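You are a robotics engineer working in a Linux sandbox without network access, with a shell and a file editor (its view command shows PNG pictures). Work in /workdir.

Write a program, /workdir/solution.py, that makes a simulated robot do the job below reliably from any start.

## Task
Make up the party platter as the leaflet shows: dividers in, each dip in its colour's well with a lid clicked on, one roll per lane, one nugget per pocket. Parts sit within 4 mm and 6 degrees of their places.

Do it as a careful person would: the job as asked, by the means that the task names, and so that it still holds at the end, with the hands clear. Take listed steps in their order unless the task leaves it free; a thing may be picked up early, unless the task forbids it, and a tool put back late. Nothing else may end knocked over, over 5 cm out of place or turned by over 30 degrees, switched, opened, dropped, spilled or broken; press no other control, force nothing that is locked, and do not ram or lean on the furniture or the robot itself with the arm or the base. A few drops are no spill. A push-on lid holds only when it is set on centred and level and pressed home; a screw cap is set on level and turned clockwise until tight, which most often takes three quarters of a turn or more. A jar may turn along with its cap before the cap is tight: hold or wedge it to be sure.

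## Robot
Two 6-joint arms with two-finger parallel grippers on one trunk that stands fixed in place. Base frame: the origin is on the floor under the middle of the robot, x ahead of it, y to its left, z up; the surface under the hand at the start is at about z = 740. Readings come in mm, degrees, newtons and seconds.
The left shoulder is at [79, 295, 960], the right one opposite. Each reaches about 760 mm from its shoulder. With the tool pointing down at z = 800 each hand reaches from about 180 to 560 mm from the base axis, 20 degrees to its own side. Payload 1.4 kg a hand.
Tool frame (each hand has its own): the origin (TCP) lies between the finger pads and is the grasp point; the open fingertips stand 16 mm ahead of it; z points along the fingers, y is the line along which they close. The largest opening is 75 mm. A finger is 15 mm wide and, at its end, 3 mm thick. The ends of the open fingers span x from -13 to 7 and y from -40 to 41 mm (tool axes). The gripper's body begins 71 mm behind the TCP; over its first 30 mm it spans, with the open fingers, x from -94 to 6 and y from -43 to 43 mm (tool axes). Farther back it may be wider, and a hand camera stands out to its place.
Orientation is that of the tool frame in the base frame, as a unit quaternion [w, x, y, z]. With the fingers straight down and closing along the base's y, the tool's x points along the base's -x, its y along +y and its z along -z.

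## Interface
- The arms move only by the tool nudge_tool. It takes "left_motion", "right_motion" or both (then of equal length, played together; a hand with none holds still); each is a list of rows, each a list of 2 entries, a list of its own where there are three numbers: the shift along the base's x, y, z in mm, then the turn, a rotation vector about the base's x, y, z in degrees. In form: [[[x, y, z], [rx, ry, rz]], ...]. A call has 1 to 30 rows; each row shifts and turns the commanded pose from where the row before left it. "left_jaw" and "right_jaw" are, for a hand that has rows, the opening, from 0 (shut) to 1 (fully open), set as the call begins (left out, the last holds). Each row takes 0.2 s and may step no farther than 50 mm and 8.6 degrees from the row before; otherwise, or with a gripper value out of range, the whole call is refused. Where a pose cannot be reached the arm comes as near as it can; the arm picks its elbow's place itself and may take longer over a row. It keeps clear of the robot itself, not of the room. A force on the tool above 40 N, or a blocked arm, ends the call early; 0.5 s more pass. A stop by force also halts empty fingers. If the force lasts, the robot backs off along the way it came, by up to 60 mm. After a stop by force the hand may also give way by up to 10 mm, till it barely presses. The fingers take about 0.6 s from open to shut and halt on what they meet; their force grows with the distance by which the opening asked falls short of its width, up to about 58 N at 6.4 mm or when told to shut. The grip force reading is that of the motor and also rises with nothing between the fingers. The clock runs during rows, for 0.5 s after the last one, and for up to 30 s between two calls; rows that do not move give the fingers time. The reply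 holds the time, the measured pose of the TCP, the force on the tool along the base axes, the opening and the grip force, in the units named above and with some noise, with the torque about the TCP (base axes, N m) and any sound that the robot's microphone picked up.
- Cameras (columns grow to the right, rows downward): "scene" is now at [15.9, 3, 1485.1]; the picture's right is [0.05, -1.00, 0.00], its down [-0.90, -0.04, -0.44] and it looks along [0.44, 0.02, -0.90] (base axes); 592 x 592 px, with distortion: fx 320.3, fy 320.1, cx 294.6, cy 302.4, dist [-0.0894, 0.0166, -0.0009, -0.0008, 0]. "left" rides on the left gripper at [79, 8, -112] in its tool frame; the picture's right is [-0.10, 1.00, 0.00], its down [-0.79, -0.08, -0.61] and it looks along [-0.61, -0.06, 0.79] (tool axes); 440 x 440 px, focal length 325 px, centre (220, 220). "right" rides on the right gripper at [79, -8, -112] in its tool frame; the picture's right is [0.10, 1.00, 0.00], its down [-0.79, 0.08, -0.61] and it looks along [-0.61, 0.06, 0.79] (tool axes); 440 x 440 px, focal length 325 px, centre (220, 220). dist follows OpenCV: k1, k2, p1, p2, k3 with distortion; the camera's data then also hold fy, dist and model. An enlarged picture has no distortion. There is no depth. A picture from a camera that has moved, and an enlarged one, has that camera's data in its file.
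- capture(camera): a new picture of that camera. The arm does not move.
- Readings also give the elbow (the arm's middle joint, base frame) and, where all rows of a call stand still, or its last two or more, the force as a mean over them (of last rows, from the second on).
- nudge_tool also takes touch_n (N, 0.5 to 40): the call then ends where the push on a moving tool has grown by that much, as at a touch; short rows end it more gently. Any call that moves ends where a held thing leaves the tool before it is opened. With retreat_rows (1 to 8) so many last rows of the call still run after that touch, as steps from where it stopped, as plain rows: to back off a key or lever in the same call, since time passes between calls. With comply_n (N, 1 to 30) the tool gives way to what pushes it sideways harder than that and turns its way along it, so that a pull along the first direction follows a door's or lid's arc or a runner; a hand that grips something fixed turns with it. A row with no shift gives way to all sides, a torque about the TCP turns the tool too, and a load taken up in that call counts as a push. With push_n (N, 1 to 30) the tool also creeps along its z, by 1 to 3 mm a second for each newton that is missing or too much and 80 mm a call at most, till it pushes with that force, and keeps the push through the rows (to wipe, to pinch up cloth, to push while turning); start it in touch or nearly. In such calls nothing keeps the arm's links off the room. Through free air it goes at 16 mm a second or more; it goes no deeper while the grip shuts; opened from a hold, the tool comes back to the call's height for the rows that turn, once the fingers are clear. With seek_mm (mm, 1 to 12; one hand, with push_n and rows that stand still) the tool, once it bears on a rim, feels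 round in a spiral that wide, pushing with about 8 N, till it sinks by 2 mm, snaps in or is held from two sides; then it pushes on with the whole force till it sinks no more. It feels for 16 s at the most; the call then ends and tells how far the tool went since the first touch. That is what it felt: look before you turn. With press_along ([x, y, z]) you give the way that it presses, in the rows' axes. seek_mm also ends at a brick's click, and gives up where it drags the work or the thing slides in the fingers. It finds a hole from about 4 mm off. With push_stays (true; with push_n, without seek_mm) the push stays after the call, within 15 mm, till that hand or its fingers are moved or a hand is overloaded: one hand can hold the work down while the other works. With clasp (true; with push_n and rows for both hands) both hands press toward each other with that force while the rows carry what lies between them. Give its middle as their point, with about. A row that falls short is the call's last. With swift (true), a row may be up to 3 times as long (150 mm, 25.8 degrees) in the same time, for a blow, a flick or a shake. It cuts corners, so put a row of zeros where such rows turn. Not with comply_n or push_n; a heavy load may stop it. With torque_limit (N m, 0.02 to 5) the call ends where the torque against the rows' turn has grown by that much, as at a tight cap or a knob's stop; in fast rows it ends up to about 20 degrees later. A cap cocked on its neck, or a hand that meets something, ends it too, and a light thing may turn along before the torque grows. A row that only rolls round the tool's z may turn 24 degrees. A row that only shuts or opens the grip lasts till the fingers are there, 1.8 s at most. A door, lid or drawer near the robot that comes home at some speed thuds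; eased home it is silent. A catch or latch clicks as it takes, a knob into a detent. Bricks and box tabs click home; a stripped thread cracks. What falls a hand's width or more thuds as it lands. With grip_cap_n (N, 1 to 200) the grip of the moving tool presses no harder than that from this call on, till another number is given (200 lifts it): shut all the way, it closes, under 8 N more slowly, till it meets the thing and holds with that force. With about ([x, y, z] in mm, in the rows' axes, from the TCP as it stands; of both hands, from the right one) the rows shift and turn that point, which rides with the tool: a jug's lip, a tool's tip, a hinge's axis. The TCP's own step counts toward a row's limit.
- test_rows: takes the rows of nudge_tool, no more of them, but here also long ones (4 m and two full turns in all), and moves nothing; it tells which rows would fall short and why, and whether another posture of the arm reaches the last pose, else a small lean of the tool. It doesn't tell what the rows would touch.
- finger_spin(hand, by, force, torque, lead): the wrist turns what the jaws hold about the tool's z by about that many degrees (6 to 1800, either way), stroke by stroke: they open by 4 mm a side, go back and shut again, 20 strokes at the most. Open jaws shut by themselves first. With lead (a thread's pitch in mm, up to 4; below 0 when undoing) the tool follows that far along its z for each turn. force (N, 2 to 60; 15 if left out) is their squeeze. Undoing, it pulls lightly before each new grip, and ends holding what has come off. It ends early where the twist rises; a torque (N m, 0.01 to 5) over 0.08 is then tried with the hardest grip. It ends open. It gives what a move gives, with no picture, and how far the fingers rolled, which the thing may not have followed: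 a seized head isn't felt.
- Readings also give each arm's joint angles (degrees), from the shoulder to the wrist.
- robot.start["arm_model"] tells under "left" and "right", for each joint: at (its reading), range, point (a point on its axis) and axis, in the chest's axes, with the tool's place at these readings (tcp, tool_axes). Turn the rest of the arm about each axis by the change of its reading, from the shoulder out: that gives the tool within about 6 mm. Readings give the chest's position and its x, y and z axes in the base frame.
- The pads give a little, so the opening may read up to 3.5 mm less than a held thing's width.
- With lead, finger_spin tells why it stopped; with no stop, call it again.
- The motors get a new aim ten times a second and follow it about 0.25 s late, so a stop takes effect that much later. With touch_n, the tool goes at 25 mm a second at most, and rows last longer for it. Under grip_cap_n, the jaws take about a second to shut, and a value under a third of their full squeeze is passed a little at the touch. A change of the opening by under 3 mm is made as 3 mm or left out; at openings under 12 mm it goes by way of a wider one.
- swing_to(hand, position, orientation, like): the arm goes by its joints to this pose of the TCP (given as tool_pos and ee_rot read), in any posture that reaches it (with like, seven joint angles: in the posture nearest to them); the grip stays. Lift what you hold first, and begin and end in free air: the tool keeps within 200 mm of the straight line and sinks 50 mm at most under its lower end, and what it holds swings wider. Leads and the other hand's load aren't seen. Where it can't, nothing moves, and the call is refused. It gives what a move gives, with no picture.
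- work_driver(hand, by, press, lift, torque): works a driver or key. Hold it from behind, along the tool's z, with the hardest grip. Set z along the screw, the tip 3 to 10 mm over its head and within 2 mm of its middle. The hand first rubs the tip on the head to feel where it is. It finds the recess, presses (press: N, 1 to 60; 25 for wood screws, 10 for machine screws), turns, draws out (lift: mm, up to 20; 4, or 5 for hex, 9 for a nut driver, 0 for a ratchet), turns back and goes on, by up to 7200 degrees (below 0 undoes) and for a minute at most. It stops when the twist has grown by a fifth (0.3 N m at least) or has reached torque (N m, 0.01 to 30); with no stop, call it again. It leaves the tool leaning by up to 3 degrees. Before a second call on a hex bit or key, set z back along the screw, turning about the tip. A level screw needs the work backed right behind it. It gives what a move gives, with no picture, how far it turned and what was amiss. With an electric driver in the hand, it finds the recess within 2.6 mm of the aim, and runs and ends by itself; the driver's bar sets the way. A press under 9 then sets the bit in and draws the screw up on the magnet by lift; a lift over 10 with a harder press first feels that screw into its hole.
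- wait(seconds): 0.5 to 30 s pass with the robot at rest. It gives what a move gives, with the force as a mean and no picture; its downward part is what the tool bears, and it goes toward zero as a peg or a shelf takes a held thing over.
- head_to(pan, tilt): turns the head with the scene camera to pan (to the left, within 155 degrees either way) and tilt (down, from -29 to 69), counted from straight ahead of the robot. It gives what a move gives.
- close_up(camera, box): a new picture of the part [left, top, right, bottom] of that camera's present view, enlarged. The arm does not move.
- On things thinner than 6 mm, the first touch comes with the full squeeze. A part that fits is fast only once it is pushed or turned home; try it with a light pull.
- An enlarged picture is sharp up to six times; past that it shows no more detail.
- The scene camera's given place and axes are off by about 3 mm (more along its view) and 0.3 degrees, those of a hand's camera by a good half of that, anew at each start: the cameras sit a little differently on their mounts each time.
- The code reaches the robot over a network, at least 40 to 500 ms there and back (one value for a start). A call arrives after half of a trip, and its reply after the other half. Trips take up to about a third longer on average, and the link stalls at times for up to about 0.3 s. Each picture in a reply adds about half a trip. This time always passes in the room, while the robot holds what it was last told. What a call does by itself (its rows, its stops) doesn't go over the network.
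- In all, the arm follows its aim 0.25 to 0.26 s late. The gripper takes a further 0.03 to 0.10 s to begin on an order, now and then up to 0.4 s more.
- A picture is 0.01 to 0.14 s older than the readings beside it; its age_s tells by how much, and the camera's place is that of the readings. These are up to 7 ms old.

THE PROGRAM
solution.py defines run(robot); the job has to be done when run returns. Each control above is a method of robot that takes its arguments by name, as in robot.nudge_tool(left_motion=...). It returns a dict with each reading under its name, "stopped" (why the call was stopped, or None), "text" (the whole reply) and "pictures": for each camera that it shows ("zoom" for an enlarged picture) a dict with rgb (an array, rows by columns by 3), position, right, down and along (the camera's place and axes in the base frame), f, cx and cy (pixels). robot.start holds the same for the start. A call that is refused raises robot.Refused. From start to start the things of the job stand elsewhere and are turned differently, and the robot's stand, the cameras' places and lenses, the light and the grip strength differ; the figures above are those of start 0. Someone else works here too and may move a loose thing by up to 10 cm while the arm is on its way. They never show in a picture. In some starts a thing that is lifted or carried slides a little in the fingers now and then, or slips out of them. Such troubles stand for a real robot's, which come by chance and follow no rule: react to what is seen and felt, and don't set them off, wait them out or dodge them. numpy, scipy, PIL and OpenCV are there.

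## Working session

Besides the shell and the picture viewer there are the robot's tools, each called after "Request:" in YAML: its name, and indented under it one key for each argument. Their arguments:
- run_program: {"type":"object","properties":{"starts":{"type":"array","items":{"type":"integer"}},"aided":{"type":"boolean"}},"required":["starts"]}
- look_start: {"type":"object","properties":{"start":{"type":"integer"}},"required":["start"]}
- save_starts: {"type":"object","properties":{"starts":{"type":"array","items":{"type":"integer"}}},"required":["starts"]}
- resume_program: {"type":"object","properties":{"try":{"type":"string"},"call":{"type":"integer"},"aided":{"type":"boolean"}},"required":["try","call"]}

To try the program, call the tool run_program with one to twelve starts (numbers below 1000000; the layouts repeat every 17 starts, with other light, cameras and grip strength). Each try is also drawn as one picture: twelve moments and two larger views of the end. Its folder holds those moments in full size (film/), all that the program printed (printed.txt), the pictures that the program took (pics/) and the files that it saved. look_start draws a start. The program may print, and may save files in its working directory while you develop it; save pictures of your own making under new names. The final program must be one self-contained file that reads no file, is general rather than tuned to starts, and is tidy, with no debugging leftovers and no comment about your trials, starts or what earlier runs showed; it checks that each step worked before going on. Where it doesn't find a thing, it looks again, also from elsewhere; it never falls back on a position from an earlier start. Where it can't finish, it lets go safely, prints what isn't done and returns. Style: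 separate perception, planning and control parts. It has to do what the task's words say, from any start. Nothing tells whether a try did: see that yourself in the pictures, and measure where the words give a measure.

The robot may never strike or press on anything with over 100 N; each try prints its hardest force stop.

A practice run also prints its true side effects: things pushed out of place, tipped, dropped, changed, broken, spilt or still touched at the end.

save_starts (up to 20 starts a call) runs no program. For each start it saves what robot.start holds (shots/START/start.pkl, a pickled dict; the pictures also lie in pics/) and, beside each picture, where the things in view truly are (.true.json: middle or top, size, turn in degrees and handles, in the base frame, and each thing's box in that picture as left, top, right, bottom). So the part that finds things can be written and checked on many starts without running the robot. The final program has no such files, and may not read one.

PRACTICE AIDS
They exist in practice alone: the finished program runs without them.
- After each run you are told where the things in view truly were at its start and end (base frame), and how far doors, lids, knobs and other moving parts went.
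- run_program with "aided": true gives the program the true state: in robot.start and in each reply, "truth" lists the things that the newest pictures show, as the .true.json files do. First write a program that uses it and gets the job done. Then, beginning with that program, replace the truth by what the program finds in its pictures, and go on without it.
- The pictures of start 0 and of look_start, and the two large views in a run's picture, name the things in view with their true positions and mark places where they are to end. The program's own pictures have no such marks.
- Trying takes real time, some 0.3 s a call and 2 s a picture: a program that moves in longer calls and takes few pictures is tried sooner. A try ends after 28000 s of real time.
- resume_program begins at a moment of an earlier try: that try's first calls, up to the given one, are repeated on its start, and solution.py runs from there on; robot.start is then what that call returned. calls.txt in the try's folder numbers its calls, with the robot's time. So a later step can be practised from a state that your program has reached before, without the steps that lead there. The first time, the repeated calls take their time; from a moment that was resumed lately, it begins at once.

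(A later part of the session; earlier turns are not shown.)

```bash
cd /workdir; cat src/40* src/50*
```

```text
# ======================================================================================
# Perception: pictures and edge fitting
# ======================================================================================

def stated_pose(picture):
    axes = np.column_stack([picture[k] for k in ("right", "down", "along")])
    return frame(picture["position"], rot(rotvec(axes)))


def sample(image, uv):
    uv = (uv - 0.5).astype(np.float32)
    return cv2.remap(image, uv[..., 0], uv[..., 1], cv2.INTER_LINEAR, borderMode=cv2.BORDER_REPLICATE)


def fill(mask, uv, value=1):
    cv2.fillPoly(mask, [np.round((np.clip(uv, -1e5, 1e5) - 0.5) * 4).astype(np.int32)], value, shift=2)


class View:
    """A picture, where its camera stood, and which of its pixels the robot and the leaflet cover."""

    def __init__(self, picture, pose, camera):
        self.camera, self.pose, self.stated = camera, pose, stated_pose(picture)
        self.rgb = np.asarray(picture["rgb"])[..., :3].astype(np.float32)
        self.focal = np.array([picture["f"], picture.get("fy", picture["f"])])
        self.centre = np.array([picture["cx"], picture["cy"]])
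        self.distortion = picture.get("dist")
        self.covered = self.covered_by_robot = np.zeros(self.rgb.shape[:2], np.uint8)
        self.layers = {}

    @property
    def eye(self):
        return self.pose[:3, 3]

    def local(self, points):
        return (np.asarray(points, float) - self.eye) @ self.pose[:3, :3]

    def project(self, points):
        X = self.local(points)
        xy = X[..., :2] / np.maximum(X[..., 2:], 1.0)
        if self.distortion is not None:
            k1, k2, p1, p2 = self.distortion[:4]
            x, y = xy[..., 0], xy[..., 1]
            r = x * x + y * y
            g = 1 + k1 * r + k2 * r * r
            xy = np.stack([x * g + 2 * p1 * x * y + p2 * (r + 2 * x * x),
                           y * g + p1 * (r + 2 * y * y) + 2 * p2 * x * y], -1)
        return xy * self.focal + self.centre

    def scale(self, point):
        """Pixels per mm at a point."""
        return self.focal[0] / max(self.local(point)[2], 1.0)

    def clear(self, uv, covered=None):
        """Which pixels lie inside the picture and are not covered."""
        covered = self.covered if covered is None else covered
        size = np.array(covered.shape[::-1])
        at = np.clip(uv, 0, size - 1).astype(int)
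        return ((uv > 2) & (uv < size - 2)).all(-1) & (covered[at[..., 1], at[..., 0]] == 0)

    def layer(self, make):
        if make not in self.layers:
            self.layers[make] = make(self).astype(np.float32)
        return self.layers[make]

    def cover(self, mask, points, margin=1.0):
        """Marks in a mask what a convex body hides."""
        near, depth = 20.0, self.local(points)[:, 2:]
        ahead = depth[:, 0] > near
        if ahead.any():
            a, b, da, db = points[ahead, None], points[None, ~ahead], depth[ahead, None], depth[None, ~ahead]
            points = np.vstack([points[ahead], (a + (b - a) * (da - near) / (da - db)).reshape(-1, 3)])
            hull = cv2.convexHull(np.clip(self.project(points), -1e4, 1e4).astype(np.float32))[:, 0]
            fill(mask, hull)
            width = int(np.clip(2 * margin * self.scale(points.mean(0)), 1, 60))
            cv2.polylines(mask, [hull.astype(np.int32)], True, 1, width)

    def cover_hand(self, tool, gap):
        for side in (-1, 1):
            finger = (FINGER_OUTLINE + [0, gap / 2, 0]) * [1, side, 1]
            fill(self.covered, self.project(apply(tool, finger)))
        body = [(6, -70, -66), (6, 70, -66), (20, 70, -110), (20, -70, -110)]
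        fill(self.covered, self.project(apply(tool, body)))
        self.covered = cv2.dilate(self.covered, np.ones((7, 7)))

    def cover_arm(self, hand, q):
        points, tool = chain(hand, q)
        points = np.vstack([shoulder(hand) - UP * 60, points])
        for link, radius in zip(zip(points, points[1:]), (42, 42, 42, 48)):
            self.cover(self.covered, np.vstack([end + block([radius] * 3) for end in link]))
        for low, high in (((-94, -62, -170), (10, 62, -50)), ((-45, -52, -50), (10, 52, 16)),
                          ((0, -22, -145), (105, 22, -110))):
            self.cover(self.covered, apply(tool, box(low, high)))

    def flatten(self, image, grid, covered=None):
        """The image as it would look from straight above, and where that is known."""
        uv = self.project(grid)
        seen = self.clear(uv, covered) & (self.local(grid)[..., 2] > 20)
        return sample(image, uv), seen


def ground_grid(low, high, z, step):
    x, y = np.meshgrid(np.arange(low[0], high[0], step), np.arange(low[1], high[1], step), indexing="ij")
    return np.stack([x, y, np.full_like(x, z, dtype=float)], -1)


def smooth(image, sigma):
    return cv2.GaussianBlur(image.astype(np.float32), (0, 0), sigma)


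def outside_box(points, half, rounding=0.0):
    """The distance from the outline of a rounded rectangle, below zero inside."""
    d = abs(points[..., :2]) - half[:2] + rounding
    return np.linalg.norm(np.maximum(d, 0), axis=-1) + np.minimum(d.max(-1), 0) - rounding


def search_shape(view, image, grid, bands, size, yaws, count=1, apart=0, covered=None):
    """Slides a shape over a top view of the image; gives the best places as (score, pose).

    bands(points) tells which points lie in the shape's bright band and which in its dark one.
    """
    top, seen = view.flatten(image, grid, covered)
    step = grid[1, 0, 0] - grid[0, 0, 0]
    y, x, width, length = cv2.boundingRect(seen.astype(np.uint8))
    if not width:
        return []
    top, seen, grid = (a[x:x + length, y:y + width].astype(np.float32) for a in (top, seen, grid))
    size = np.ceil(size / step) * step
    around = ground_grid((-size, -size), (size + 0.1, size + 0.1), 0, step)

    def mean(band):
        kernel = (band / band.sum()).astype(np.float32)
        total, share = (cv2.filter2D(a, -1, kernel, borderType=cv2.BORDER_CONSTANT) for a in (top * seen, seen))
        return total / np.maximum(share, 0.05), share

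    scores = []
    for yaw in yaws:
        (bright, share), (dark, dark_share) = map(mean, bands(around @ rz(yaw)))
        scores.append((bright - dark) * ramp(np.minimum(share, dark_share + 0.2), 0.4, 0.9) ** 0.5)
    score, turn, found = np.max(scores, 0), np.argmax(scores, 0), []
    for _ in range(count):
        at = np.unravel_index(score.argmax(), score.shape)
        found.append((float(score[at]), frame(grid[at], rz(yaws[turn[at]]))))
        score[np.linalg.norm(grid - grid[at], axis=-1) < apart] = -1
    return found


@dataclass
class Edges:
    """Points of a model at which a layer of the picture falls off, or shows a bright stripe."""
    points: np.ndarray
    outward: np.ndarray        # across the edge, at right angles to the line of sight
    layer: object
    least: float               # the weakest step that counts
    half_width: float = 0.0    # of a stripe, in pixels
    weight: float = 1.0
    farther: float = 1.0       # how many times farther than others they are looked for
    sure: bool = True          # whether they show against any background
    swells: bool = True        # whether they move out when the outline seems wider


def across(view, points, tangents, outward):
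    m = unit(np.cross(tangents, points - view.eye))
    return m * np.sign((m * outward).sum(-1, keepdims=True))


def silhouette(view, points, spacing):
    """Evenly spread points on the outline of a convex body, and the directions out of it."""
    uv = view.project(points).astype(np.float32)
    ring = points[cv2.convexHull(uv, returnPoints=False)[:, 0]]
    ring = np.vstack([ring, ring[:1]])
    run = np.r_[0, np.cumsum(np.linalg.norm(np.diff(view.project(ring), axis=0), axis=1))]
    step = spacing * view.scale(points.mean(0))

    def at(s):
        return np.column_stack([np.interp(s % run[-1], run, ring[:, k]) for k in range(3)])

    s = np.linspace(0, run[-1], max(int(run[-1] / step), 8), endpoint=False)
    found = at(s)
    return found, across(view, found, at(s + step / 2) - at(s - step / 2), found - points.mean(0))


def find_edges(view, edges, reach, covered=None):
    """Looks across each edge. Gives its offset in mm, whether it is in view and whether it was found."""
    uv = view.project(edges.points)
    normal = unit(edges.outward @ view.pose[:3, :2])
    tangent = normal[:, ::-1] * [1, -1]
    pixels = ((view.project(edges.points + edges.outward) - uv) * normal).sum(1)
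    span = max(reach * float(np.median(pixels)), 1.5)
    offsets = np.linspace(-span, span, min(2 * int(span * 3) + 1, 81))
    image = view.layer(edges.layer)

    def line(at):
        return sum(sample(image, uv[:, None] + normal[:, None] * at[..., None] + tangent[:, None] * k)
                   for k in (-1.5, 0, 1.5)) / 3

    def fall(at):
        at = np.broadcast_to(at, (len(uv), len(offsets)))
        return line(at - 0.8) - line(at + 0.8)

    width = np.reshape(edges.half_width, (-1, 1))
    step = np.minimum(fall(offsets + width), -fall(offsets - width)) if width.any() else fall(offsets)
    best = (step * (1 - 0.4 * (offsets / span) ** 2)).argmax(1)
    inner = best.clip(1, len(offsets) - 2)
    a, b, c = (step[np.arange(len(uv)), inner + k] for k in (-1, 0, 1))
    offset = offsets[inner] + (offsets[1] - offsets[0]) * np.clip((a - c) / np.minimum(a - 2 * b + c, -1e-6) / 2, -1, 1)
    visible = view.clear(uv, covered) & (view.local(edges.points)[:, 2] > 20)
    found = visible & (best == inner) & (b > edges.least) & view.clear(uv + normal * offset[:, None], covered)
    return offset / np.maximum(pixels, 1e-3), visible, found


@dataclass
class Fit:
    pose: np.ndarray
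    information: np.ndarray    # what the edges alone tell of the pose
    matched: int
    visible: int

    @property
    def share(self):
        return self.matched / max(self.visible, 1)


def fit_pose(edges_at, expected, doubt, reaches, noise, start=None, swell=1e-3):
    """Moves a model until its edges lie on those of the pictures.

    edges_at(pose) lists (view, edges, covered). doubt is the covariance of the expected pose,
    reaches tell how far to look in each round, noise is the scatter of one edge point, and swell
    is by how much the whole outline may be wider or narrower than the model's.
    """
    pose = expected if start is None else start
    prior = np.diag(np.full(7, swell ** -2.0))
    prior[:6, :6] = np.linalg.inv(doubt)
    fit = Fit(pose, np.zeros((6, 6)), 0, 0)
    for reach in reaches:
        rows, offsets, weights, visible = [np.zeros((0, 7))], [np.zeros(0)], [np.zeros((0, 2))], 0
        for view, edges, covered in edges_at(pose):
            if len(edges.points):
                offset, shown, found = find_edges(view, edges, reach * edges.farther, covered)
                m = edges.outward[found]
                rows.append(np.c_[m, np.cross(edges.points[found] - pose[:3, 3], m) * DEG, np.full(len(m), edges.swells)])
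                offsets.append(offset[found])
                weights.append(np.tile([edges.weight, edges.farther], (len(m), 1)))
                visible += int((shown if edges.sure else found).sum())
        J, offset, (weight, farther) = np.vstack(rows), np.concatenate(offsets), np.vstack(weights).T
        away, change = np.r_[difference(expected, pose), 0], np.zeros(7)
        for width in np.geomspace(max(reach, noise), max(reach / 5, noise), 6):
            w = weight / (1 + ((offset - J @ change) / (width * farther)) ** 2) ** 2 / noise ** 2
            information = J.T @ (J * w[:, None])
            change = np.linalg.solve(information + prior, J.T @ (w * offset) + prior @ away)
        pose = changed(pose, change[:6])
        fit = Fit(pose, information[:6, :6], int((abs(offset - J @ change) < 1.5 * noise).sum()), visible)
    return fit


def spread(shift, turn):
    return np.diag(np.r_[np.broadcast_to(shift, 3), np.broadcast_to(turn, 3)] ** 2.0)


# ======================================================================================
# Perception: the platter, and the calibration of arms and cameras on it
# ======================================================================================

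def redness_of_light(view):
    """The red channel, in which all three wells' rings stand out from the black platter."""
    return smooth(view.rgb[..., 0], 0.7)


def darkness(view):
    return -smooth(view.rgb.max(2), 0.7)


def colourfulness(view):
    rgb = smooth(view.rgb, 0.8)
    return (rgb.max(2) - rgb.min(2)) / (rgb.max(2) + 25)


def platter_lines():
    """Points and outward directions of the rings, the rim, the low walls and the ends of the lanes' ribs."""
    ring = circle(36)
    rings = [(np.r_[well, RING_TOP] + ring * radius, ring * side)
             for well in WELLS for radius, side in ((RING_OUTER, 1), (RING_INNER, -1))]

    def line(a, b, z, count, outward):
        return np.linspace(np.r_[a, z], np.r_[b, z], count), np.tile(outward, (count, 1))

    (hx, hy), (px, py) = PLATTER_HALF, POCKET_HALF
    rim = [line((s * hx, 15 - hy), (s * hx, hy - 15), RIM_TOP, 31, (s, 0, 0)) for s in (-1, 1)]
    rim += [line((15 - hx, s * hy), (hx - 15, s * hy), RIM_TOP, 23, (0, s, 0)) for s in (-1, 1)]
    walls = [line((k * LANE_PITCH, RIB_SPAN[0] + 6), (k * LANE_PITCH, RIB_SPAN[1] - 6), RIB_TOP, 10, (1, 0, 0))
             for k in range(-2, 3)]
    for (x, y), s in itertools.product(POCKETS, (-1, 1)):
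        walls.append(line((x + s * px, y - 18), (x + s * px, y + 18), RIB_TOP, 5, (1, 0, 0)))
        walls += [line((x + s * 15, y + t * py), (x + s * 26, y + t * py), RIB_TOP, 2, (0, 1, 0)) for t in (-1, 1)]
    ends = [line((-2 * LANE_PITCH, y), (2 * LANE_PITCH, y), RIB_TOP, 5, (0, s, 0)) for y, s in zip(RIB_SPAN, (-1, 1))]
    return [tuple(np.vstack(part).astype(float) for part in zip(*group)) for group in (rings, rim, walls, ends)]


PLATTER_LINES = platter_lines()


def platter_edges(view, pose, covered, walls):
    found = []
    for group, (points, outward) in zip(("rings", "rim", "walls", "ends"), PLATTER_LINES):
        points, outward = apply(pose, points), outward @ pose[:3, :3].T
        m = across(view, points, np.cross(pose[:3, 2], outward), outward)
        if group == "rings":
            found.append(Edges(points, m, redness_of_light, 6))
        elif group == "rim":
            against_ground = ((view.eye - points) * outward).sum(1) < -10
            found.append(Edges(points[against_ground], m[against_ground], darkness, 8))
        elif walls and group == "ends":
            found.append(Edges(points, m, redness_of_light, 3))
        elif walls:
            width = 1.6 * (m * outward).sum(1) * view.focal[0] / np.maximum(view.local(points)[:, 2], 20)
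            found.append(Edges(points, m, redness_of_light, 3, width))
    return [(view, edges, covered) for edges in found]


def fit_platter(view, expected, doubt, covered=None, start=None, wide=False):
    if wide:
        start = fit_pose(lambda T: platter_edges(view, T, covered, False), expected, doubt, (7, 7, 4), 1.0, start).pose
    return fit_pose(lambda T: platter_edges(view, T, covered, True), expected, doubt, (3, 2, 1.2), 0.5, start)


def align_rings(view, expected):
    """Slides and turns the three rings over the picture; for a camera that is not yet calibrated."""
    colour = smooth(np.clip((view.layer(colourfulness) - 0.25) * 5, 0, 1), 2.5) * (view.covered == 0)
    ring = circle(16)
    bands = [(view.project(apply(expected, np.vstack([np.r_[well, RING_TOP - 2] + ring * radius for well in WELLS]))),
              weight) for radius, weight in ((28, 1.0), (12, -0.6), (44, -0.6))]
    middle = bands[0][0].mean(0)
    slides = ground_grid((-66, -66), (67, 67), 0, 3)[..., :2].reshape(-1, 1, 2)
    best = []
    for angle, zoom in itertools.product(range(-9, 10, 3), (0.92, 1, 1.08)):
        M = rz(angle)[:2, :2] * zoom
        score = sum(weight * sample(colour, (uv - middle) @ M.T + middle + slides).sum(1) for uv, weight in bands)
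        best.append((score.max(), angle, zoom, *slides[score.argmax(), 0]))
    _, angle, zoom, *slide = max(best)
    depth = view.local(expected[:3, 3])[2]
    here = view.local(expected[:3, 3]) + np.r_[np.array(slide) * depth / view.focal, 0]
    return frame(apply(view.pose, here / zoom), rot(unit(expected[:3, 3] - view.eye) * angle) @ expected[:3, :3])


def search_platter(view):
    """The pose of the dark tray in a picture of the whole table."""
    def bands(points):
        outside = outside_box(points, PLATTER_HALF)
        return (outside > 2) & (outside < 12), (outside < 0) & (outside > -14)

    grid = ground_grid((100, -500), (850, 500), TABLE + RIM_TOP - 4, 2.5)
    light = np.log(10 - view.layer(darkness))
    (_, pose), = search_shape(view, light, grid, bands, 230, np.arange(-50, 50, 2.0))
    return shifted(pose, UP * (4 - RIM_TOP))


class Calibration:
    """A Kalman filter over the scene camera's error, both arms' errors and the platter's pose.

    Every sight of the platter narrows them down.
    """
    SLICES = {"scene": slice(0, 6), "left": slice(6, 18), "right": slice(18, 30), "platter": slice(30, 33)}
    UNMODELLED = {"scene": spread(0.1, 0.01), "left": spread(0.6, 0.16), "right": spread(0.6, 0.16)}

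    def __init__(self):
        self.state = np.zeros(33)
        self.covariance = np.diag(np.array([3.0] * 3 + [0.25] * 3 + ArmModel.DOUBT * 2 + [1.0] * 3) ** 2)

    def arm(self, hand, state=None):
        return ArmModel(hand, (self.state if state is None else state)[self.SLICES[hand]])

    def camera(self, name, stated, state=None):
        """Where a camera truly is, given its pose as stated."""
        if name == "scene":
            return changed(stated, (self.state if state is None else state)[:6])
        arm = self.arm(name, state)
        return arm.true_pose(solve_joints(name, stated @ inverse(camera_mount(name)))) @ arm.mount

    def platter(self, state=None):
        x, y, yaw = (self.state if state is None else state)[30:]
        return frame((x, y, TABLE), rz(yaw))

    def loosen_platter(self, shift, turn, pose=None):
        if pose is not None:
            self.state[30:] = pose[0, 3], pose[1, 3], heading(pose)
        self.covariance[30:, 30:] += np.diag([shift ** 2, shift ** 2, turn ** 2])

    def linearised(self, view, relative, state):
        def miss(x):
            return difference(self.camera(view.camera, view.stated, x) @ relative, self.platter(x))

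        here, H = miss(state), np.zeros((6, 33))
        for k in np.r_[self.SLICES[view.camera], self.SLICES["platter"]]:
            H[:, k] = (here - miss(state + 0.05 * np.eye(33)[k])) / 0.05
        A = lever(self.platter(state)[:3, 3] - view.eye)
        return here, H, A @ self.UNMODELLED[view.camera] @ A.T

    def doubt(self, view):
        """The covariance of the platter's pose as this view should show it."""
        _, H, unmodelled = self.linearised(view, inverse(view.pose) @ self.platter(), self.state)
        return H @ self.covariance @ H.T + unmodelled

    def update(self, view, expected, doubt, fit):
        """Takes in a fit that was drawn toward `expected`; moves the view's camera to suit."""
        information = fit.information + np.eye(6) * 1e-4
        pull = np.linalg.solve(information, np.linalg.solve(doubt, difference(fit.pose, expected)))
        relative = inverse(view.pose) @ changed(fit.pose, pull)
        state = self.state
        for _ in range(3):
            miss, H, unmodelled = self.linearised(view, relative, state)
            S = H @ self.covariance @ H.T + unmodelled + np.linalg.inv(information)
            gain = self.covariance @ H.T @ np.linalg.inv(S)
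            state = self.state + gain @ (miss + H @ (state - self.state))
        self.state, self.covariance = state, self.covariance - gain @ S @ gain.T
        self.covariance = (self.covariance + self.covariance.T) / 2
        view.pose = self.platter() @ inverse(fit.pose) @ view.pose
```

```bash
cd /workdir; cat src/55* src/57* src/60* src/65*
```

```text
# ======================================================================================
# Perception: the parts, the boards and the leaflet
# ======================================================================================

def hue(view):
    return wrap(cv2.cvtColor(smooth(view.rgb, 0.8), cv2.COLOR_RGB2HSV)[..., 0] - 20) + 20


def golden(view):
    return ramp(view.layer(hue), 14, 20) * ramp(view.layer(hue), 43, 38)


def crust(view):
    return ramp(view.layer(colourfulness), 0.36, 0.48) * golden(view)


def sauce(view):
    return ramp(view.layer(colourfulness), 0.32, 0.46) * (1 - golden(view)) * (view.layer(hue) < 75)


def browning(view):
    rgb = smooth(view.rgb, 0.8)
    return (rgb[..., 0] - rgb[..., 2]) / (rgb.max(2) + 12)


def greenness(view):
    rgb = smooth(view.rgb, 0.7)
    return rgb[..., 1] - np.maximum(rgb[..., 0], rgb[..., 2])


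def bright_green(view):
    """Brightest on a divider's top edge; its faces are darker, or mirror what is near."""
    return np.maximum(view.layer(greenness), 0) * smooth(view.rgb[..., 1], 0.7) / 150


def green(view):
    """Even all over a divider, so that it falls off at its outline."""
    return ramp(view.layer(greenness) / (smooth(view.rgb[..., 1], 0.7) + 25), 0.03, 0.2)


def whiteness(view):
    return np.log(smooth(view.rgb.min(2), 0.6) + 20)


def hue_at(view, points):
    """The hue of the colourful ones among some points."""
    uv = view.project(points)[None]
    weight = sample(view.layer(colourfulness), uv)[0] ** 4 * view.clear(uv[0]) + 1e-9
    at = np.clip(uv[0], 0, np.array(view.covered.shape[::-1]) - 1).astype(int)
    return float(np.angle(weight @ np.exp(1j * DEG * view.layer(hue)[at[:, 1], at[:, 0]])) / DEG)


def ring_edges(view, pose, radius, z, side, layer, least):
    ring = circle(60)
    points, outward = apply(pose, ring * radius + UP * z), ring @ pose[:3, :3].T
    return Edges(points, across(view, points, np.cross(pose[:3, 2], outward), outward * side), layer, least)


def divider_edges(view, pose):
    """The stripe of the top edge, and the outline of the ends: upright from the side, else a corner."""
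    (length, width, height), (along, sideways, upward) = DIVIDER_RIDGE, pose[:3, :3].T
    ridge = apply(pose, np.linspace((4 - length, 0, height), (length - 4, 0, height), 40))
    m = across(view, ridge, along, sideways)
    stripe = width * (m @ sideways) * view.focal[0] / np.maximum(view.local(ridge)[:, 2], 20)
    edges, eye = [Edges(ridge, m, bright_green, 2, stripe, swells=False)], apply(inverse(pose), view.eye)
    for x in (-length, length):
        near = -1 if eye[0] / x > 1 else 1
        if abs(eye[1]) > 0.4 * eye[2]:
            tangent, end = upward, [(x, near * width * np.sign(eye[1]), z) for z in (-4.5, -1.5, 1.5, 4.5)]
        else:
            tangent, end = sideways, [(x, y, height if near > 0 else -DIVIDER.half[2]) for y in (-0.5, 0.5)]
        end = apply(pose, end)
        edges.append(Edges(end, across(view, end, tangent, along * x), green, 0.1, weight=2.0, farther=2.0))
    return edges


def cup_edges(view, pose):
    """The border of the sauce or of the lip in front of it, the pale lip's outline, and a lifted cup's foot."""
    border, lip = (ring_edges(view, pose, radius, z, 1, colourfulness, 0.04)
                   for radius, z in ((SAUCE_RADIUS, SAUCE_LEVEL), (CUP_LIP[0], CUP.half[2])))
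    hidden = ((border.points - lip.points) * lip.outward).sum(1) > 0
    border.points[hidden] = lip.points[hidden]
    edges = [border, replace(ring_edges(view, pose, CUP_LIP[1], CUP.half[2], 1, whiteness, 0.08), sure=False)]
    if pose[2, 3] > TABLE + 2 * RIM_TOP:
        points, outward = silhouette(view, apply(pose, CUP.hull), 1.5)
        low = apply(inverse(pose), points)[:, 2] < 4
        edges.append(Edges(points[low], outward[low], redness_of_light, 10, sure=False))
    return edges


def part_edges(view, kind, pose):
    if kind is DIVIDER:
        return divider_edges(view, pose)
    if kind is LID:
        return [ring_edges(view, pose, radius, LID.half[2], side, whiteness, 0.03)
                for radius, side in ((LID.half[0], 1), (LID_INNER, -1))]
    if kind is CUP:
        return cup_edges(view, pose)
    return [Edges(*silhouette(view, apply(pose, kind.outline), 2.0), browning, 0.04)]


# How far a part may lie from where it is expected in the hand, along the tool's axes.
IN_HAND = {DIVIDER: spread([3, 1, 1.5], [1, 2, 1]), CUP: spread([3, 1.5, 1.5], [2, 4, 2]), LID: spread([3, 1.5, 1], [2, 3, 2]),
           ROLL: spread([4, 1.5, 1.5], [1.2, 1.2, 3]), NUGGET: spread([4, 2, 1.5], [4, 4, 8])}


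def squashed(kind, direction, amount):
    """A soft kind as it looks when it has been squeezed along a direction."""
    across_grip = kind.outline @ direction
    share = amount / np.ptp(across_grip)
    return replace(kind, outline=(kind.outline - np.outer(across_grip, direction) * share) * [1 + share / 4, 1, 1])


def divider_slide(views, pose):
    """How far along its length a divider seems to lie from a pose that is right in all else."""
    along, slides = np.arange(-220, 221, 4), np.arange(-100, 101, 4)
    points, votes = apply(pose, np.outer(along, [1, 0, 0]) + UP * 8), np.zeros(len(along))
    for view, covered in views:
        uv = view.project(points)
        votes += (sample(view.layer(green), uv[None])[0] - 0.5) * (view.clear(uv, covered) & (view.local(points)[:, 2] > 20))
    return slides[np.argmax((abs(along - slides[:, None]) <= DIVIDER.half[0]) @ votes - abs(slides) / 40)]


def fit_part(kind, views, expected, doubt, start=None, reach=5.0):
    """views: pairs of a view and the mask of what hides the part in it."""
    noise, swell = (0.8, 0.7) if kind.food else (0.45, 2.0 if kind is DIVIDER else 1e-3)
    reaches = np.geomspace(reach, 2.5 * noise, 4)

    def edges_at(pose):
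        return [(view, edges, covered) for view, covered in views for edges in part_edges(view, kind, pose)]

    fit = fit_pose(edges_at, expected, doubt, reaches, noise, start, swell)
    if kind is DIVIDER and abs(slide := divider_slide(views, fit.pose)) > 6:
        start = shifted(fit.pose, slide * fit.pose[:3, 0])
        along = start[:3, 0] * ((start - expected)[:3, 3] @ start[:3, 0])
        slid = fit_pose(edges_at, shifted(expected, along), doubt, reaches, noise, start, swell)
        return max(fit, slid, key=lambda fit: fit.share)
    return fit


def table_grid(z, step):
    return ground_grid((130, -680), (860, 680), z, step)


def search_dividers(view, covered):
    grid = table_grid(TABLE + BOARD + DIVIDER.half[2], 2)
    top, seen = view.flatten(view.layer(greenness) / (view.rgb[..., 1] + 25), grid, covered)
    count, labels = cv2.connectedComponents(((top > 0.08) & seen).astype(np.uint8))
    found = []
    for points in (grid[labels == k] for k in range(1, count)):
        if len(points) > 120:
            spreads, axes = np.linalg.eigh(np.cov(points[:, :2].T))
            length = np.sqrt(3 * spreads[1]) / DIVIDER.half[0]
            yaw = wrap(np.arctan2(axes[1, 1], axes[0, 1]) / DEG, 180)
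            found.append((min(length, 1 / length), frame(points.mean(0), rz(yaw))))
    return found


def search_parts(view, kind, covered):
    """Rough poses at which parts of a kind may lie, each with a score up to about one."""
    def bands(points):
        radius = np.linalg.norm(points, axis=-1)
        if kind is LID:
            off = abs(radius - (LID.half[0] + LID_INNER) / 2)
            return off < 1.3, (off > 2.5) & (off < 5)
        outside = radius - SAUCE_RADIUS if kind is CUP else outside_box(points, kind.half, 6 if kind is ROLL else 15)
        return outside < -2, (outside > 3) & (outside < 9)

    if kind is DIVIDER:
        return search_dividers(view, covered)
    image, level, step = {LID: (4 * view.layer(whiteness), LID.half[2], 1), CUP: (1.4 * view.layer(sauce), SAUCE_LEVEL, 2)
                          }.get(kind, (view.layer(crust), 0, 2))
    yaws = [0] if kind.round else np.arange(0, 180, 6 if kind is ROLL else 15)
    grid = table_grid(TABLE + BOARD + kind.half[2] + level, step)
    found = search_shape(view, image, grid, bands, kind.half[0] + 10, yaws, kind.count + 6, 1.7 * kind.half[1], covered)
    return [(score, shifted(pose, -UP * level)) for score, pose in found]


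def edge_strength(view):
    light = np.log(smooth(view.rgb, 0.8) + 10)
    light = np.dstack([light[..., 1], 2 * (light[..., :2] - light[..., 1:])])
    slope = np.sqrt(sum((d ** 2).sum(-1) for d in np.gradient(light, axis=(0, 1))))
    return np.where(view.covered, 0.6, ramp(slope, 0.01, 0.05))


def search_outline(view, corners, middle, reach, step, turns):
    """The pose, within a reach of another, at which a quadrangle lies best on a picture's edges."""
    outline = np.vstack([np.linspace(a, b, 16)[1:-1] for a, b in zip(corners, np.roll(corners, 1, 0))])
    places = ground_grid(middle[:2, 3] - reach, middle[:2, 3] + reach, TABLE, step).reshape(-1, 1, 3)
    turned = middle[:3, :3] @ rz(turns)
    scores = np.array([sample(view.layer(edge_strength), view.project(places + outline @ R.T)).mean(1) for R in turned])
    turn, place = np.unravel_index(scores.argmax(), scores.shape)
    return frame(places[place, 0], turned[turn])


def refine_outline(view, corners, pose):
    return search_outline(view, corners, pose, 14, 1, np.arange(-2, 2.1, 0.5))


def search_furniture(view, platter):
    """The board on each side of the platter, and the leaflet that leans back behind it."""
    rough = [(corners, search_outline(view, corners, frame(platter[:3, 3] + offset), reach, 5, np.arange(-12, 13, 2)))
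             for corners, offset, reach in ((BOARD_TOP, (0, 395, 0), (150, 105)), (BOARD_TOP, (0, -395, 0), (150, 105)),
                                            (LEAFLET[[0, 1, 4, 3]], (245, 0, 0), (135, 200)))]
    *boards, leaflet = (refine_outline(view, *found) for found in rough)
    return boards, leaflet


# ======================================================================================
# Perception: what is known of the table
# ======================================================================================

def within(pose, half, points):
    return outside_box(apply(inverse(pose), points), half) < 0


# For each kind: the least score of its outline in a search, and the least share of its edges that must be found.
CONVINCING = {DIVIDER: (0.6, 0.7), CUP: (0.35, 0.45), LID: (0.35, 0.55), ROLL: (0.8, 0.6), NUGGET: (0.8, 0.78)}


def convincing(kind, fit, leniency=0.0):
    return fit.visible >= 16 and fit.share > CONVINCING[kind][1] * (1 - leniency)


class Table:
    """The platter, the boards, the leaflet and every part that has been found."""
    MANY_POINTS = 30

    def __init__(self, calibration):
        self.calibration = calibration
        self.boards, self.leaflet, self.clips, self.parts = [], None, [], []
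        self.places = [Place.at(kind, spot) for kind, spots in LEAFLET_STEPS for spot in spots]

    # ---- where things are

    @property
    def platter(self):
        return self.calibration.platter()

    def goal(self, place):
        return self.platter @ place.pose

    def on_platter(self, pose):
        return bool(within(self.platter, PLATTER_HALF, pose[:3, 3]))

    def parts_of(self, kind):
        return [part for part in self.parts if part.kind is kind]

    def places_of(self, kind):
        return [place for place in self.places if place.kind is kind]

    def ground(self, points):
        """The height of the table, a board or the platter at some points."""
        on_board = np.any([within(board, BOARD_HALF, points) for board in self.boards], 0)
        relief = platter_relief(apply(inverse(self.platter), points))
        return TABLE + np.where(relief > 0, relief, BOARD * on_board)

    def suits(self, part, place):
        if part.kind is CUP:
            return place is min(self.places_of(CUP), key=lambda well: abs(wrap(well.hue - part.hue)))
        return part.kind is place.kind

    def miss(self, part, place):
        """How far a part is from a place: in mm and in degrees."""
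        off = inverse(self.goal(place)) @ part.pose
        turn = 0.0 if part.kind.round else abs(wrap(heading(off), 180))
        pitch = np.arcsin(min(abs(off[2, 0]), 1)) / DEG
        rise = max(off[2, 3] + abs(off[2, 0]) * DIVIDER.half[0] * (part.kind is DIVIDER), 0)
        return float(np.hypot(norm(off[:2, 3]), rise)), float(np.hypot(turn, slant(off) if part.kind.round else pitch))

    def occupant(self, place):
        """The part that lies at a place, however badly."""
        near = [part for part in self.parts_of(place.kind) if self.miss(part, place)[0] < 19]
        return min(near, key=lambda part: self.miss(part, place)[0], default=None)

    def settled(self, part):
        return any(self.occupant(place) is part and self.suits(part, place) for place in self.places_of(part.kind))

    def blocker(self, place):
        """The part that lies at a place or reaches into it."""
        def intrudes(part):
            points = apply(inverse(self.goal(place)) @ part.pose, surface(-0.8 * part.kind.half, 0.8 * part.kind.half, 6))
            return (outside_box(points, place.kind.half, min(place.kind.half[:2])) < 0).any() and not self.settled(part)

        return self.occupant(place) or next(filter(intrudes, self.parts), None)

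    def stacked(self, part, kind):
        """The lid on a cup, or the cup under a lid."""
        return next((other for other in self.parts_of(kind) if {kind, part.kind} == {CUP, LID}
                     and norm((other.centre - part.centre)[:2]) < 19), None)

    def resting(self, kind, pose):
        """The pose in which a part would lie still where it is, and the doubt about that."""
        level = frame(pose[:3, 3], rz(heading(pose)))
        for place in self.places_of(kind):
            way = self.goal(place)[:3, 3] - pose[:3, 3]
            if norm(way[:2]) < 15:
                height, tilt = {DIVIDER: (6, [1, 3]), LID: (2, [4, 4])}.get(kind, (0.7, [2, 2]))
                return shifted(level, UP * way[2]), spread([4, 4, height], [*tilt, 8])
        sole = apply(level, circle(72) * [*kind.sole, 0])
        heights = self.ground(sole)
        plane = linprog([0, 0, 1], A_ub=-np.c_[sole[:, :2] - pose[:2, 3], np.ones(72)], b_ub=-heights,
                        bounds=[(-0.4, 0.4), (-0.4, 0.4), (None, None)]).x
        centre = np.r_[pose[:2, 3], plane[2] + kind.half[2]]
        height, tilt = (0.5, 25 / kind.half[0]) if np.ptp(heights) < 1 else (1.5, 5.0)
        tipped = rot(np.arctan([plane[1], -plane[0], 0]) / DEG)
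        return frame(centre, tipped @ level[:3, :3]), spread([5, 5, height], [tilt, tilt, 9])

    def propped(self, kind, pose, angle):
        """The same for a part that leans at some angle on a step beside it."""
        level = frame(pose[:3, 3], rz(heading(pose)))
        around = circle(72) * (kind.half + 9) @ level[:3, :3].T
        heights = self.ground(pose[:3, 3] + around)
        R = rot(np.cross(unit((heights - heights.mean()) @ around), UP) * angle) @ level[:3, :3]
        return frame((*pose[:2, 3], heights.min() - (kind.hull @ R[2]).min()), R), spread([5, 5, 1.5], [6, 6, 9])

    # ---- the platter in a picture

    def sight(self, view):
        """Finds the platter in a view near where it is expected, and calibrates on it."""
        mask = view.covered.copy()
        for part in self.parts:
            view.cover(mask, part.corners, 1.5)
        expected, doubt = self.platter, self.calibration.doubt(view)
        wide = np.trace(doubt[:2, :2]) > 3 ** 2
        start = align_rings(view, expected) if wide and view.camera != "scene" else None
        fit = fit_platter(view, expected, doubt, mask, start, wide)
        if fit.share < 0.85 and not wide:
            looser = doubt + spread([4, 4, 0], [0, 0, 1])
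            nudged = max((fit_platter(view, expected, looser, mask, shifted(expected, shift))
                          for shift in combinations((-5, 0, 5), (-5, 0, 5), [0]).T), key=lambda fit: fit.matched)
            if nudged.matched > 1.2 * fit.matched and nudged.share > 0.7 and nudged.visible >= self.MANY_POINTS:
                self.calibration.loosen_platter(4, 1)
                fit, doubt = nudged, looser
        if fit.visible < self.MANY_POINTS or fit.share < 0.55:
            return False
        self.calibration.update(view, expected, doubt, fit)
        self.carry_along(expected)
        return True

    def sight_all(self, views):
        """Those of some views that show the platter, all placed to suit what they tell together."""
        found = [(view, inverse(self.platter) @ view.pose) for view in views if self.sight(view)]
        for view, relative in found:
            view.pose = self.platter @ relative
        return [view for view, _ in found]

    def carry_along(self, old_platter):
        for part in self.parts:
            if within(old_platter, PLATTER_HALF, part.centre):
                part.pose = self.platter @ inverse(old_platter) @ part.pose

    def read_ring_colours(self, view):
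        for place in self.places_of(CUP):
            ring = circle(24) * (RING_INNER + RING_OUTER) / 2 + (*place.pose[:2, 3], RING_TOP)
            place.hue = hue_at(view, apply(self.platter, ring))

    # ---- the parts in a picture

    def hiding(self, view, part):
        """The mask of what hides a part or looks like it."""
        lifted = part.corners[:, 2].min() > TABLE + RIM_TOP + 10
        mask, kind = (view.covered_by_robot if lifted else view.covered).copy(), part.kind
        for other in self.parts:
            nearer = view.local(other.centre)[2] < view.local(part.centre)[2] and other.corners[:, 2].max() > part.centre[2]
            alike = other.kind is kind or kind.food and (other.kind.food or other.kind is CUP)
            if other is not part and (alike or nearer) and other is not self.stacked(part, other.kind):
                view.cover(mask, other.corners, 1.5)
        for side in (-1, 1) if kind is DIVIDER else ():
            view.cover(mask, apply(self.platter, box((-3.2, -170, 0), (0, 170, RIM_TOP)) * [side, 1, 1] + [side * 125, 0, 0]))
        for well in WELLS if kind.food else ():
            view.cover(mask, apply(self.platter, circle(16) * RING_OUTER + (*well, RING_TOP)))
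        return mask

    def locate(self, part, views, reach=6.0, likely=None):
        """Fits a part that lies at rest near its known pose; a likely pose stands if it fits nearly as well."""
        masks = [(view, self.hiding(view, part)) for view in views]

        def fit_lying(lie, *how):
            fits = []
            for turn in (0, 180) if part.kind is NUGGET else (0,):
                first = fit_part(part.kind, masks, *lie(part.kind, part.pose @ frame(R=rz(turn)), *how), reach=reach)
                fits.append(fit_part(part.kind, masks, *lie(part.kind, first.pose, *how), first.pose, reach / 2))
            return max(fits, key=lambda fit: fit.share)

        best = fit_lying(self.resting)
        if part.kind is NUGGET and best.visible and best.share < 0.85 and not self.on_platter(part.pose):
            for fit in (fit_lying(self.propped, angle) for angle in (14, 32)):
                best = fit if fit.share > best.share + 0.08 and slant(fit.pose) > 8 else best
        if likely is None:
            return best
        kept = fit_part(part.kind, masks, likely, spread([0.7, 0.7, 0.5], [0.7, 0.7, 1.5]), reach=2.5)
        return kept if kept.matched > 0.9 * best.matched else best

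    def review(self, views, parts):
        """Looks at known parts again; gives those that are plainly not where they were.

        A hand's camera sees them at a slant, so small changes count only in the scene camera's views.
        """
        gone = []
        for part in parts:
            fits = [self.locate(part, [view], likely=part.pose) for view in views
                    if view.clear(view.project(part.corners)).any() and not self.stacked(part, LID)]
            good = [fit for fit in fits if convincing(part.kind, fit, 0.2)]
            if good:
                pose = max(good, key=lambda fit: fit.matched).pose
                if views[0].camera == "scene" or norm(pose[:3, 3] - part.centre) > 3:
                    part.pose = pose
            elif any(fit.visible >= self.MANY_POINTS for fit in fits):
                gone.append(part)
        return gone

    def forget(self, parts):
        self.parts = [part for part in self.parts if part not in parts]

    def around(self, part, distance):
        return [other for other in self.parts if other is not part and norm(other.centre - part.centre) < distance]

    def missing(self):
        return [kind for kind, _ in LEAFLET_STEPS if len(self.parts_of(kind)) < kind.count]

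    def search(self, kind, views, leniency=0.0):
        """Adds the parts of a kind that some views show and that are not yet known."""
        guesses = []
        for view in views:
            mask = view.covered.copy()
            for other in self.parts:
                if other.kind is kind or other.kind.food and kind.food:
                    view.cover(mask, other.corners)
            guesses += [(score, pose, view) for score, pose in search_parts(view, kind, mask)]
        for score, pose, view in sorted(guesses, key=lambda guess: -guess[0]):
            if score < CONVINCING[kind][0] * (1 - leniency) or len(self.parts_of(kind)) == kind.count:
                break
            drop = self.resting(kind, pose)[0][2, 3] - pose[2, 3]
            part = Part(kind, shifted(pose, (pose[:3, 3] - view.eye) * drop / (pose[2, 3] - view.eye[2])))
            if not self.taken(part):
                fit = self.locate(part, [view], 9)
                part.pose = fit.pose
                if fit.visible >= self.MANY_POINTS and convincing(kind, fit, leniency) and not self.taken(part):
                    part.hue = hue_at(view, apply(fit.pose, lathe((8, SAUCE_LEVEL), (18, SAUCE_LEVEL))))
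                    self.parts.append(part)

    def taken(self, part):
        """Whether what was found at a pose is already accounted for."""
        rivals = [other for other in self.parts if not (part.kind is LID and other.kind is CUP)]
        return any(within(other.pose, other.kind.half + 4, part.centre) for other in rivals)


class Cameras:
    """Takes pictures, and marks in each what the robot and the leaflet cover."""

    def __init__(self, robot, arms, table):
        self.robot, self.arms, self.table = robot, arms, table
        self.whole_scene = None

    def view(self, camera, picture):
        view = View(picture, self.table.calibration.camera(camera, stated_pose(picture)), camera)
        for arm in self.arms.values():
            if arm.hand == camera:
                view.cover_hand(view.pose @ inverse(arm.model.mount), arm.gap)
            else:
                view.cover_arm(arm.hand, arm.joints + arm.model.offsets)
        view.cover(view.covered, box(PLATE_LOW, PLATE_HIGH), 3)
        view.covered_by_robot = view.covered.copy()
        if self.table.leaflet is not None:
            view.cover(view.covered, apply(self.table.leaflet, LEAFLET), 4)
        return view

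    def capture(self, camera):
        return self.view(camera, self.robot.capture(camera=camera)["pictures"][camera])

    def overview(self):
        self.whole_scene = self.capture("scene")
        return self.whole_scene

    def close_up(self, points):
        uv = self.whole_scene.project(points)
        size = np.array(self.whole_scene.covered.shape[::-1]) - 1
        half = min(np.ptp(uv, axis=0).max(), size.min()) / 2
        middle = np.clip((uv.min(0) + uv.max(0)) / 2, half, size - half)
        reply = self.robot.close_up(camera="scene", box=[int(v) for v in (*(middle - half), *(middle + half))])
        return self.view("scene", reply["pictures"]["zoom"])

    def platter(self):
        return self.close_up(apply(self.table.platter, box((-135, -180, 15), (135, 180, 15))))

    def sides(self):
        y = self.table.platter[1, 3]
        return [self.close_up(box((160, y + side * 150, TABLE), (far, y + side * 560, TABLE)))
                for side, far in ((1, 820), (-1, 700))]
```

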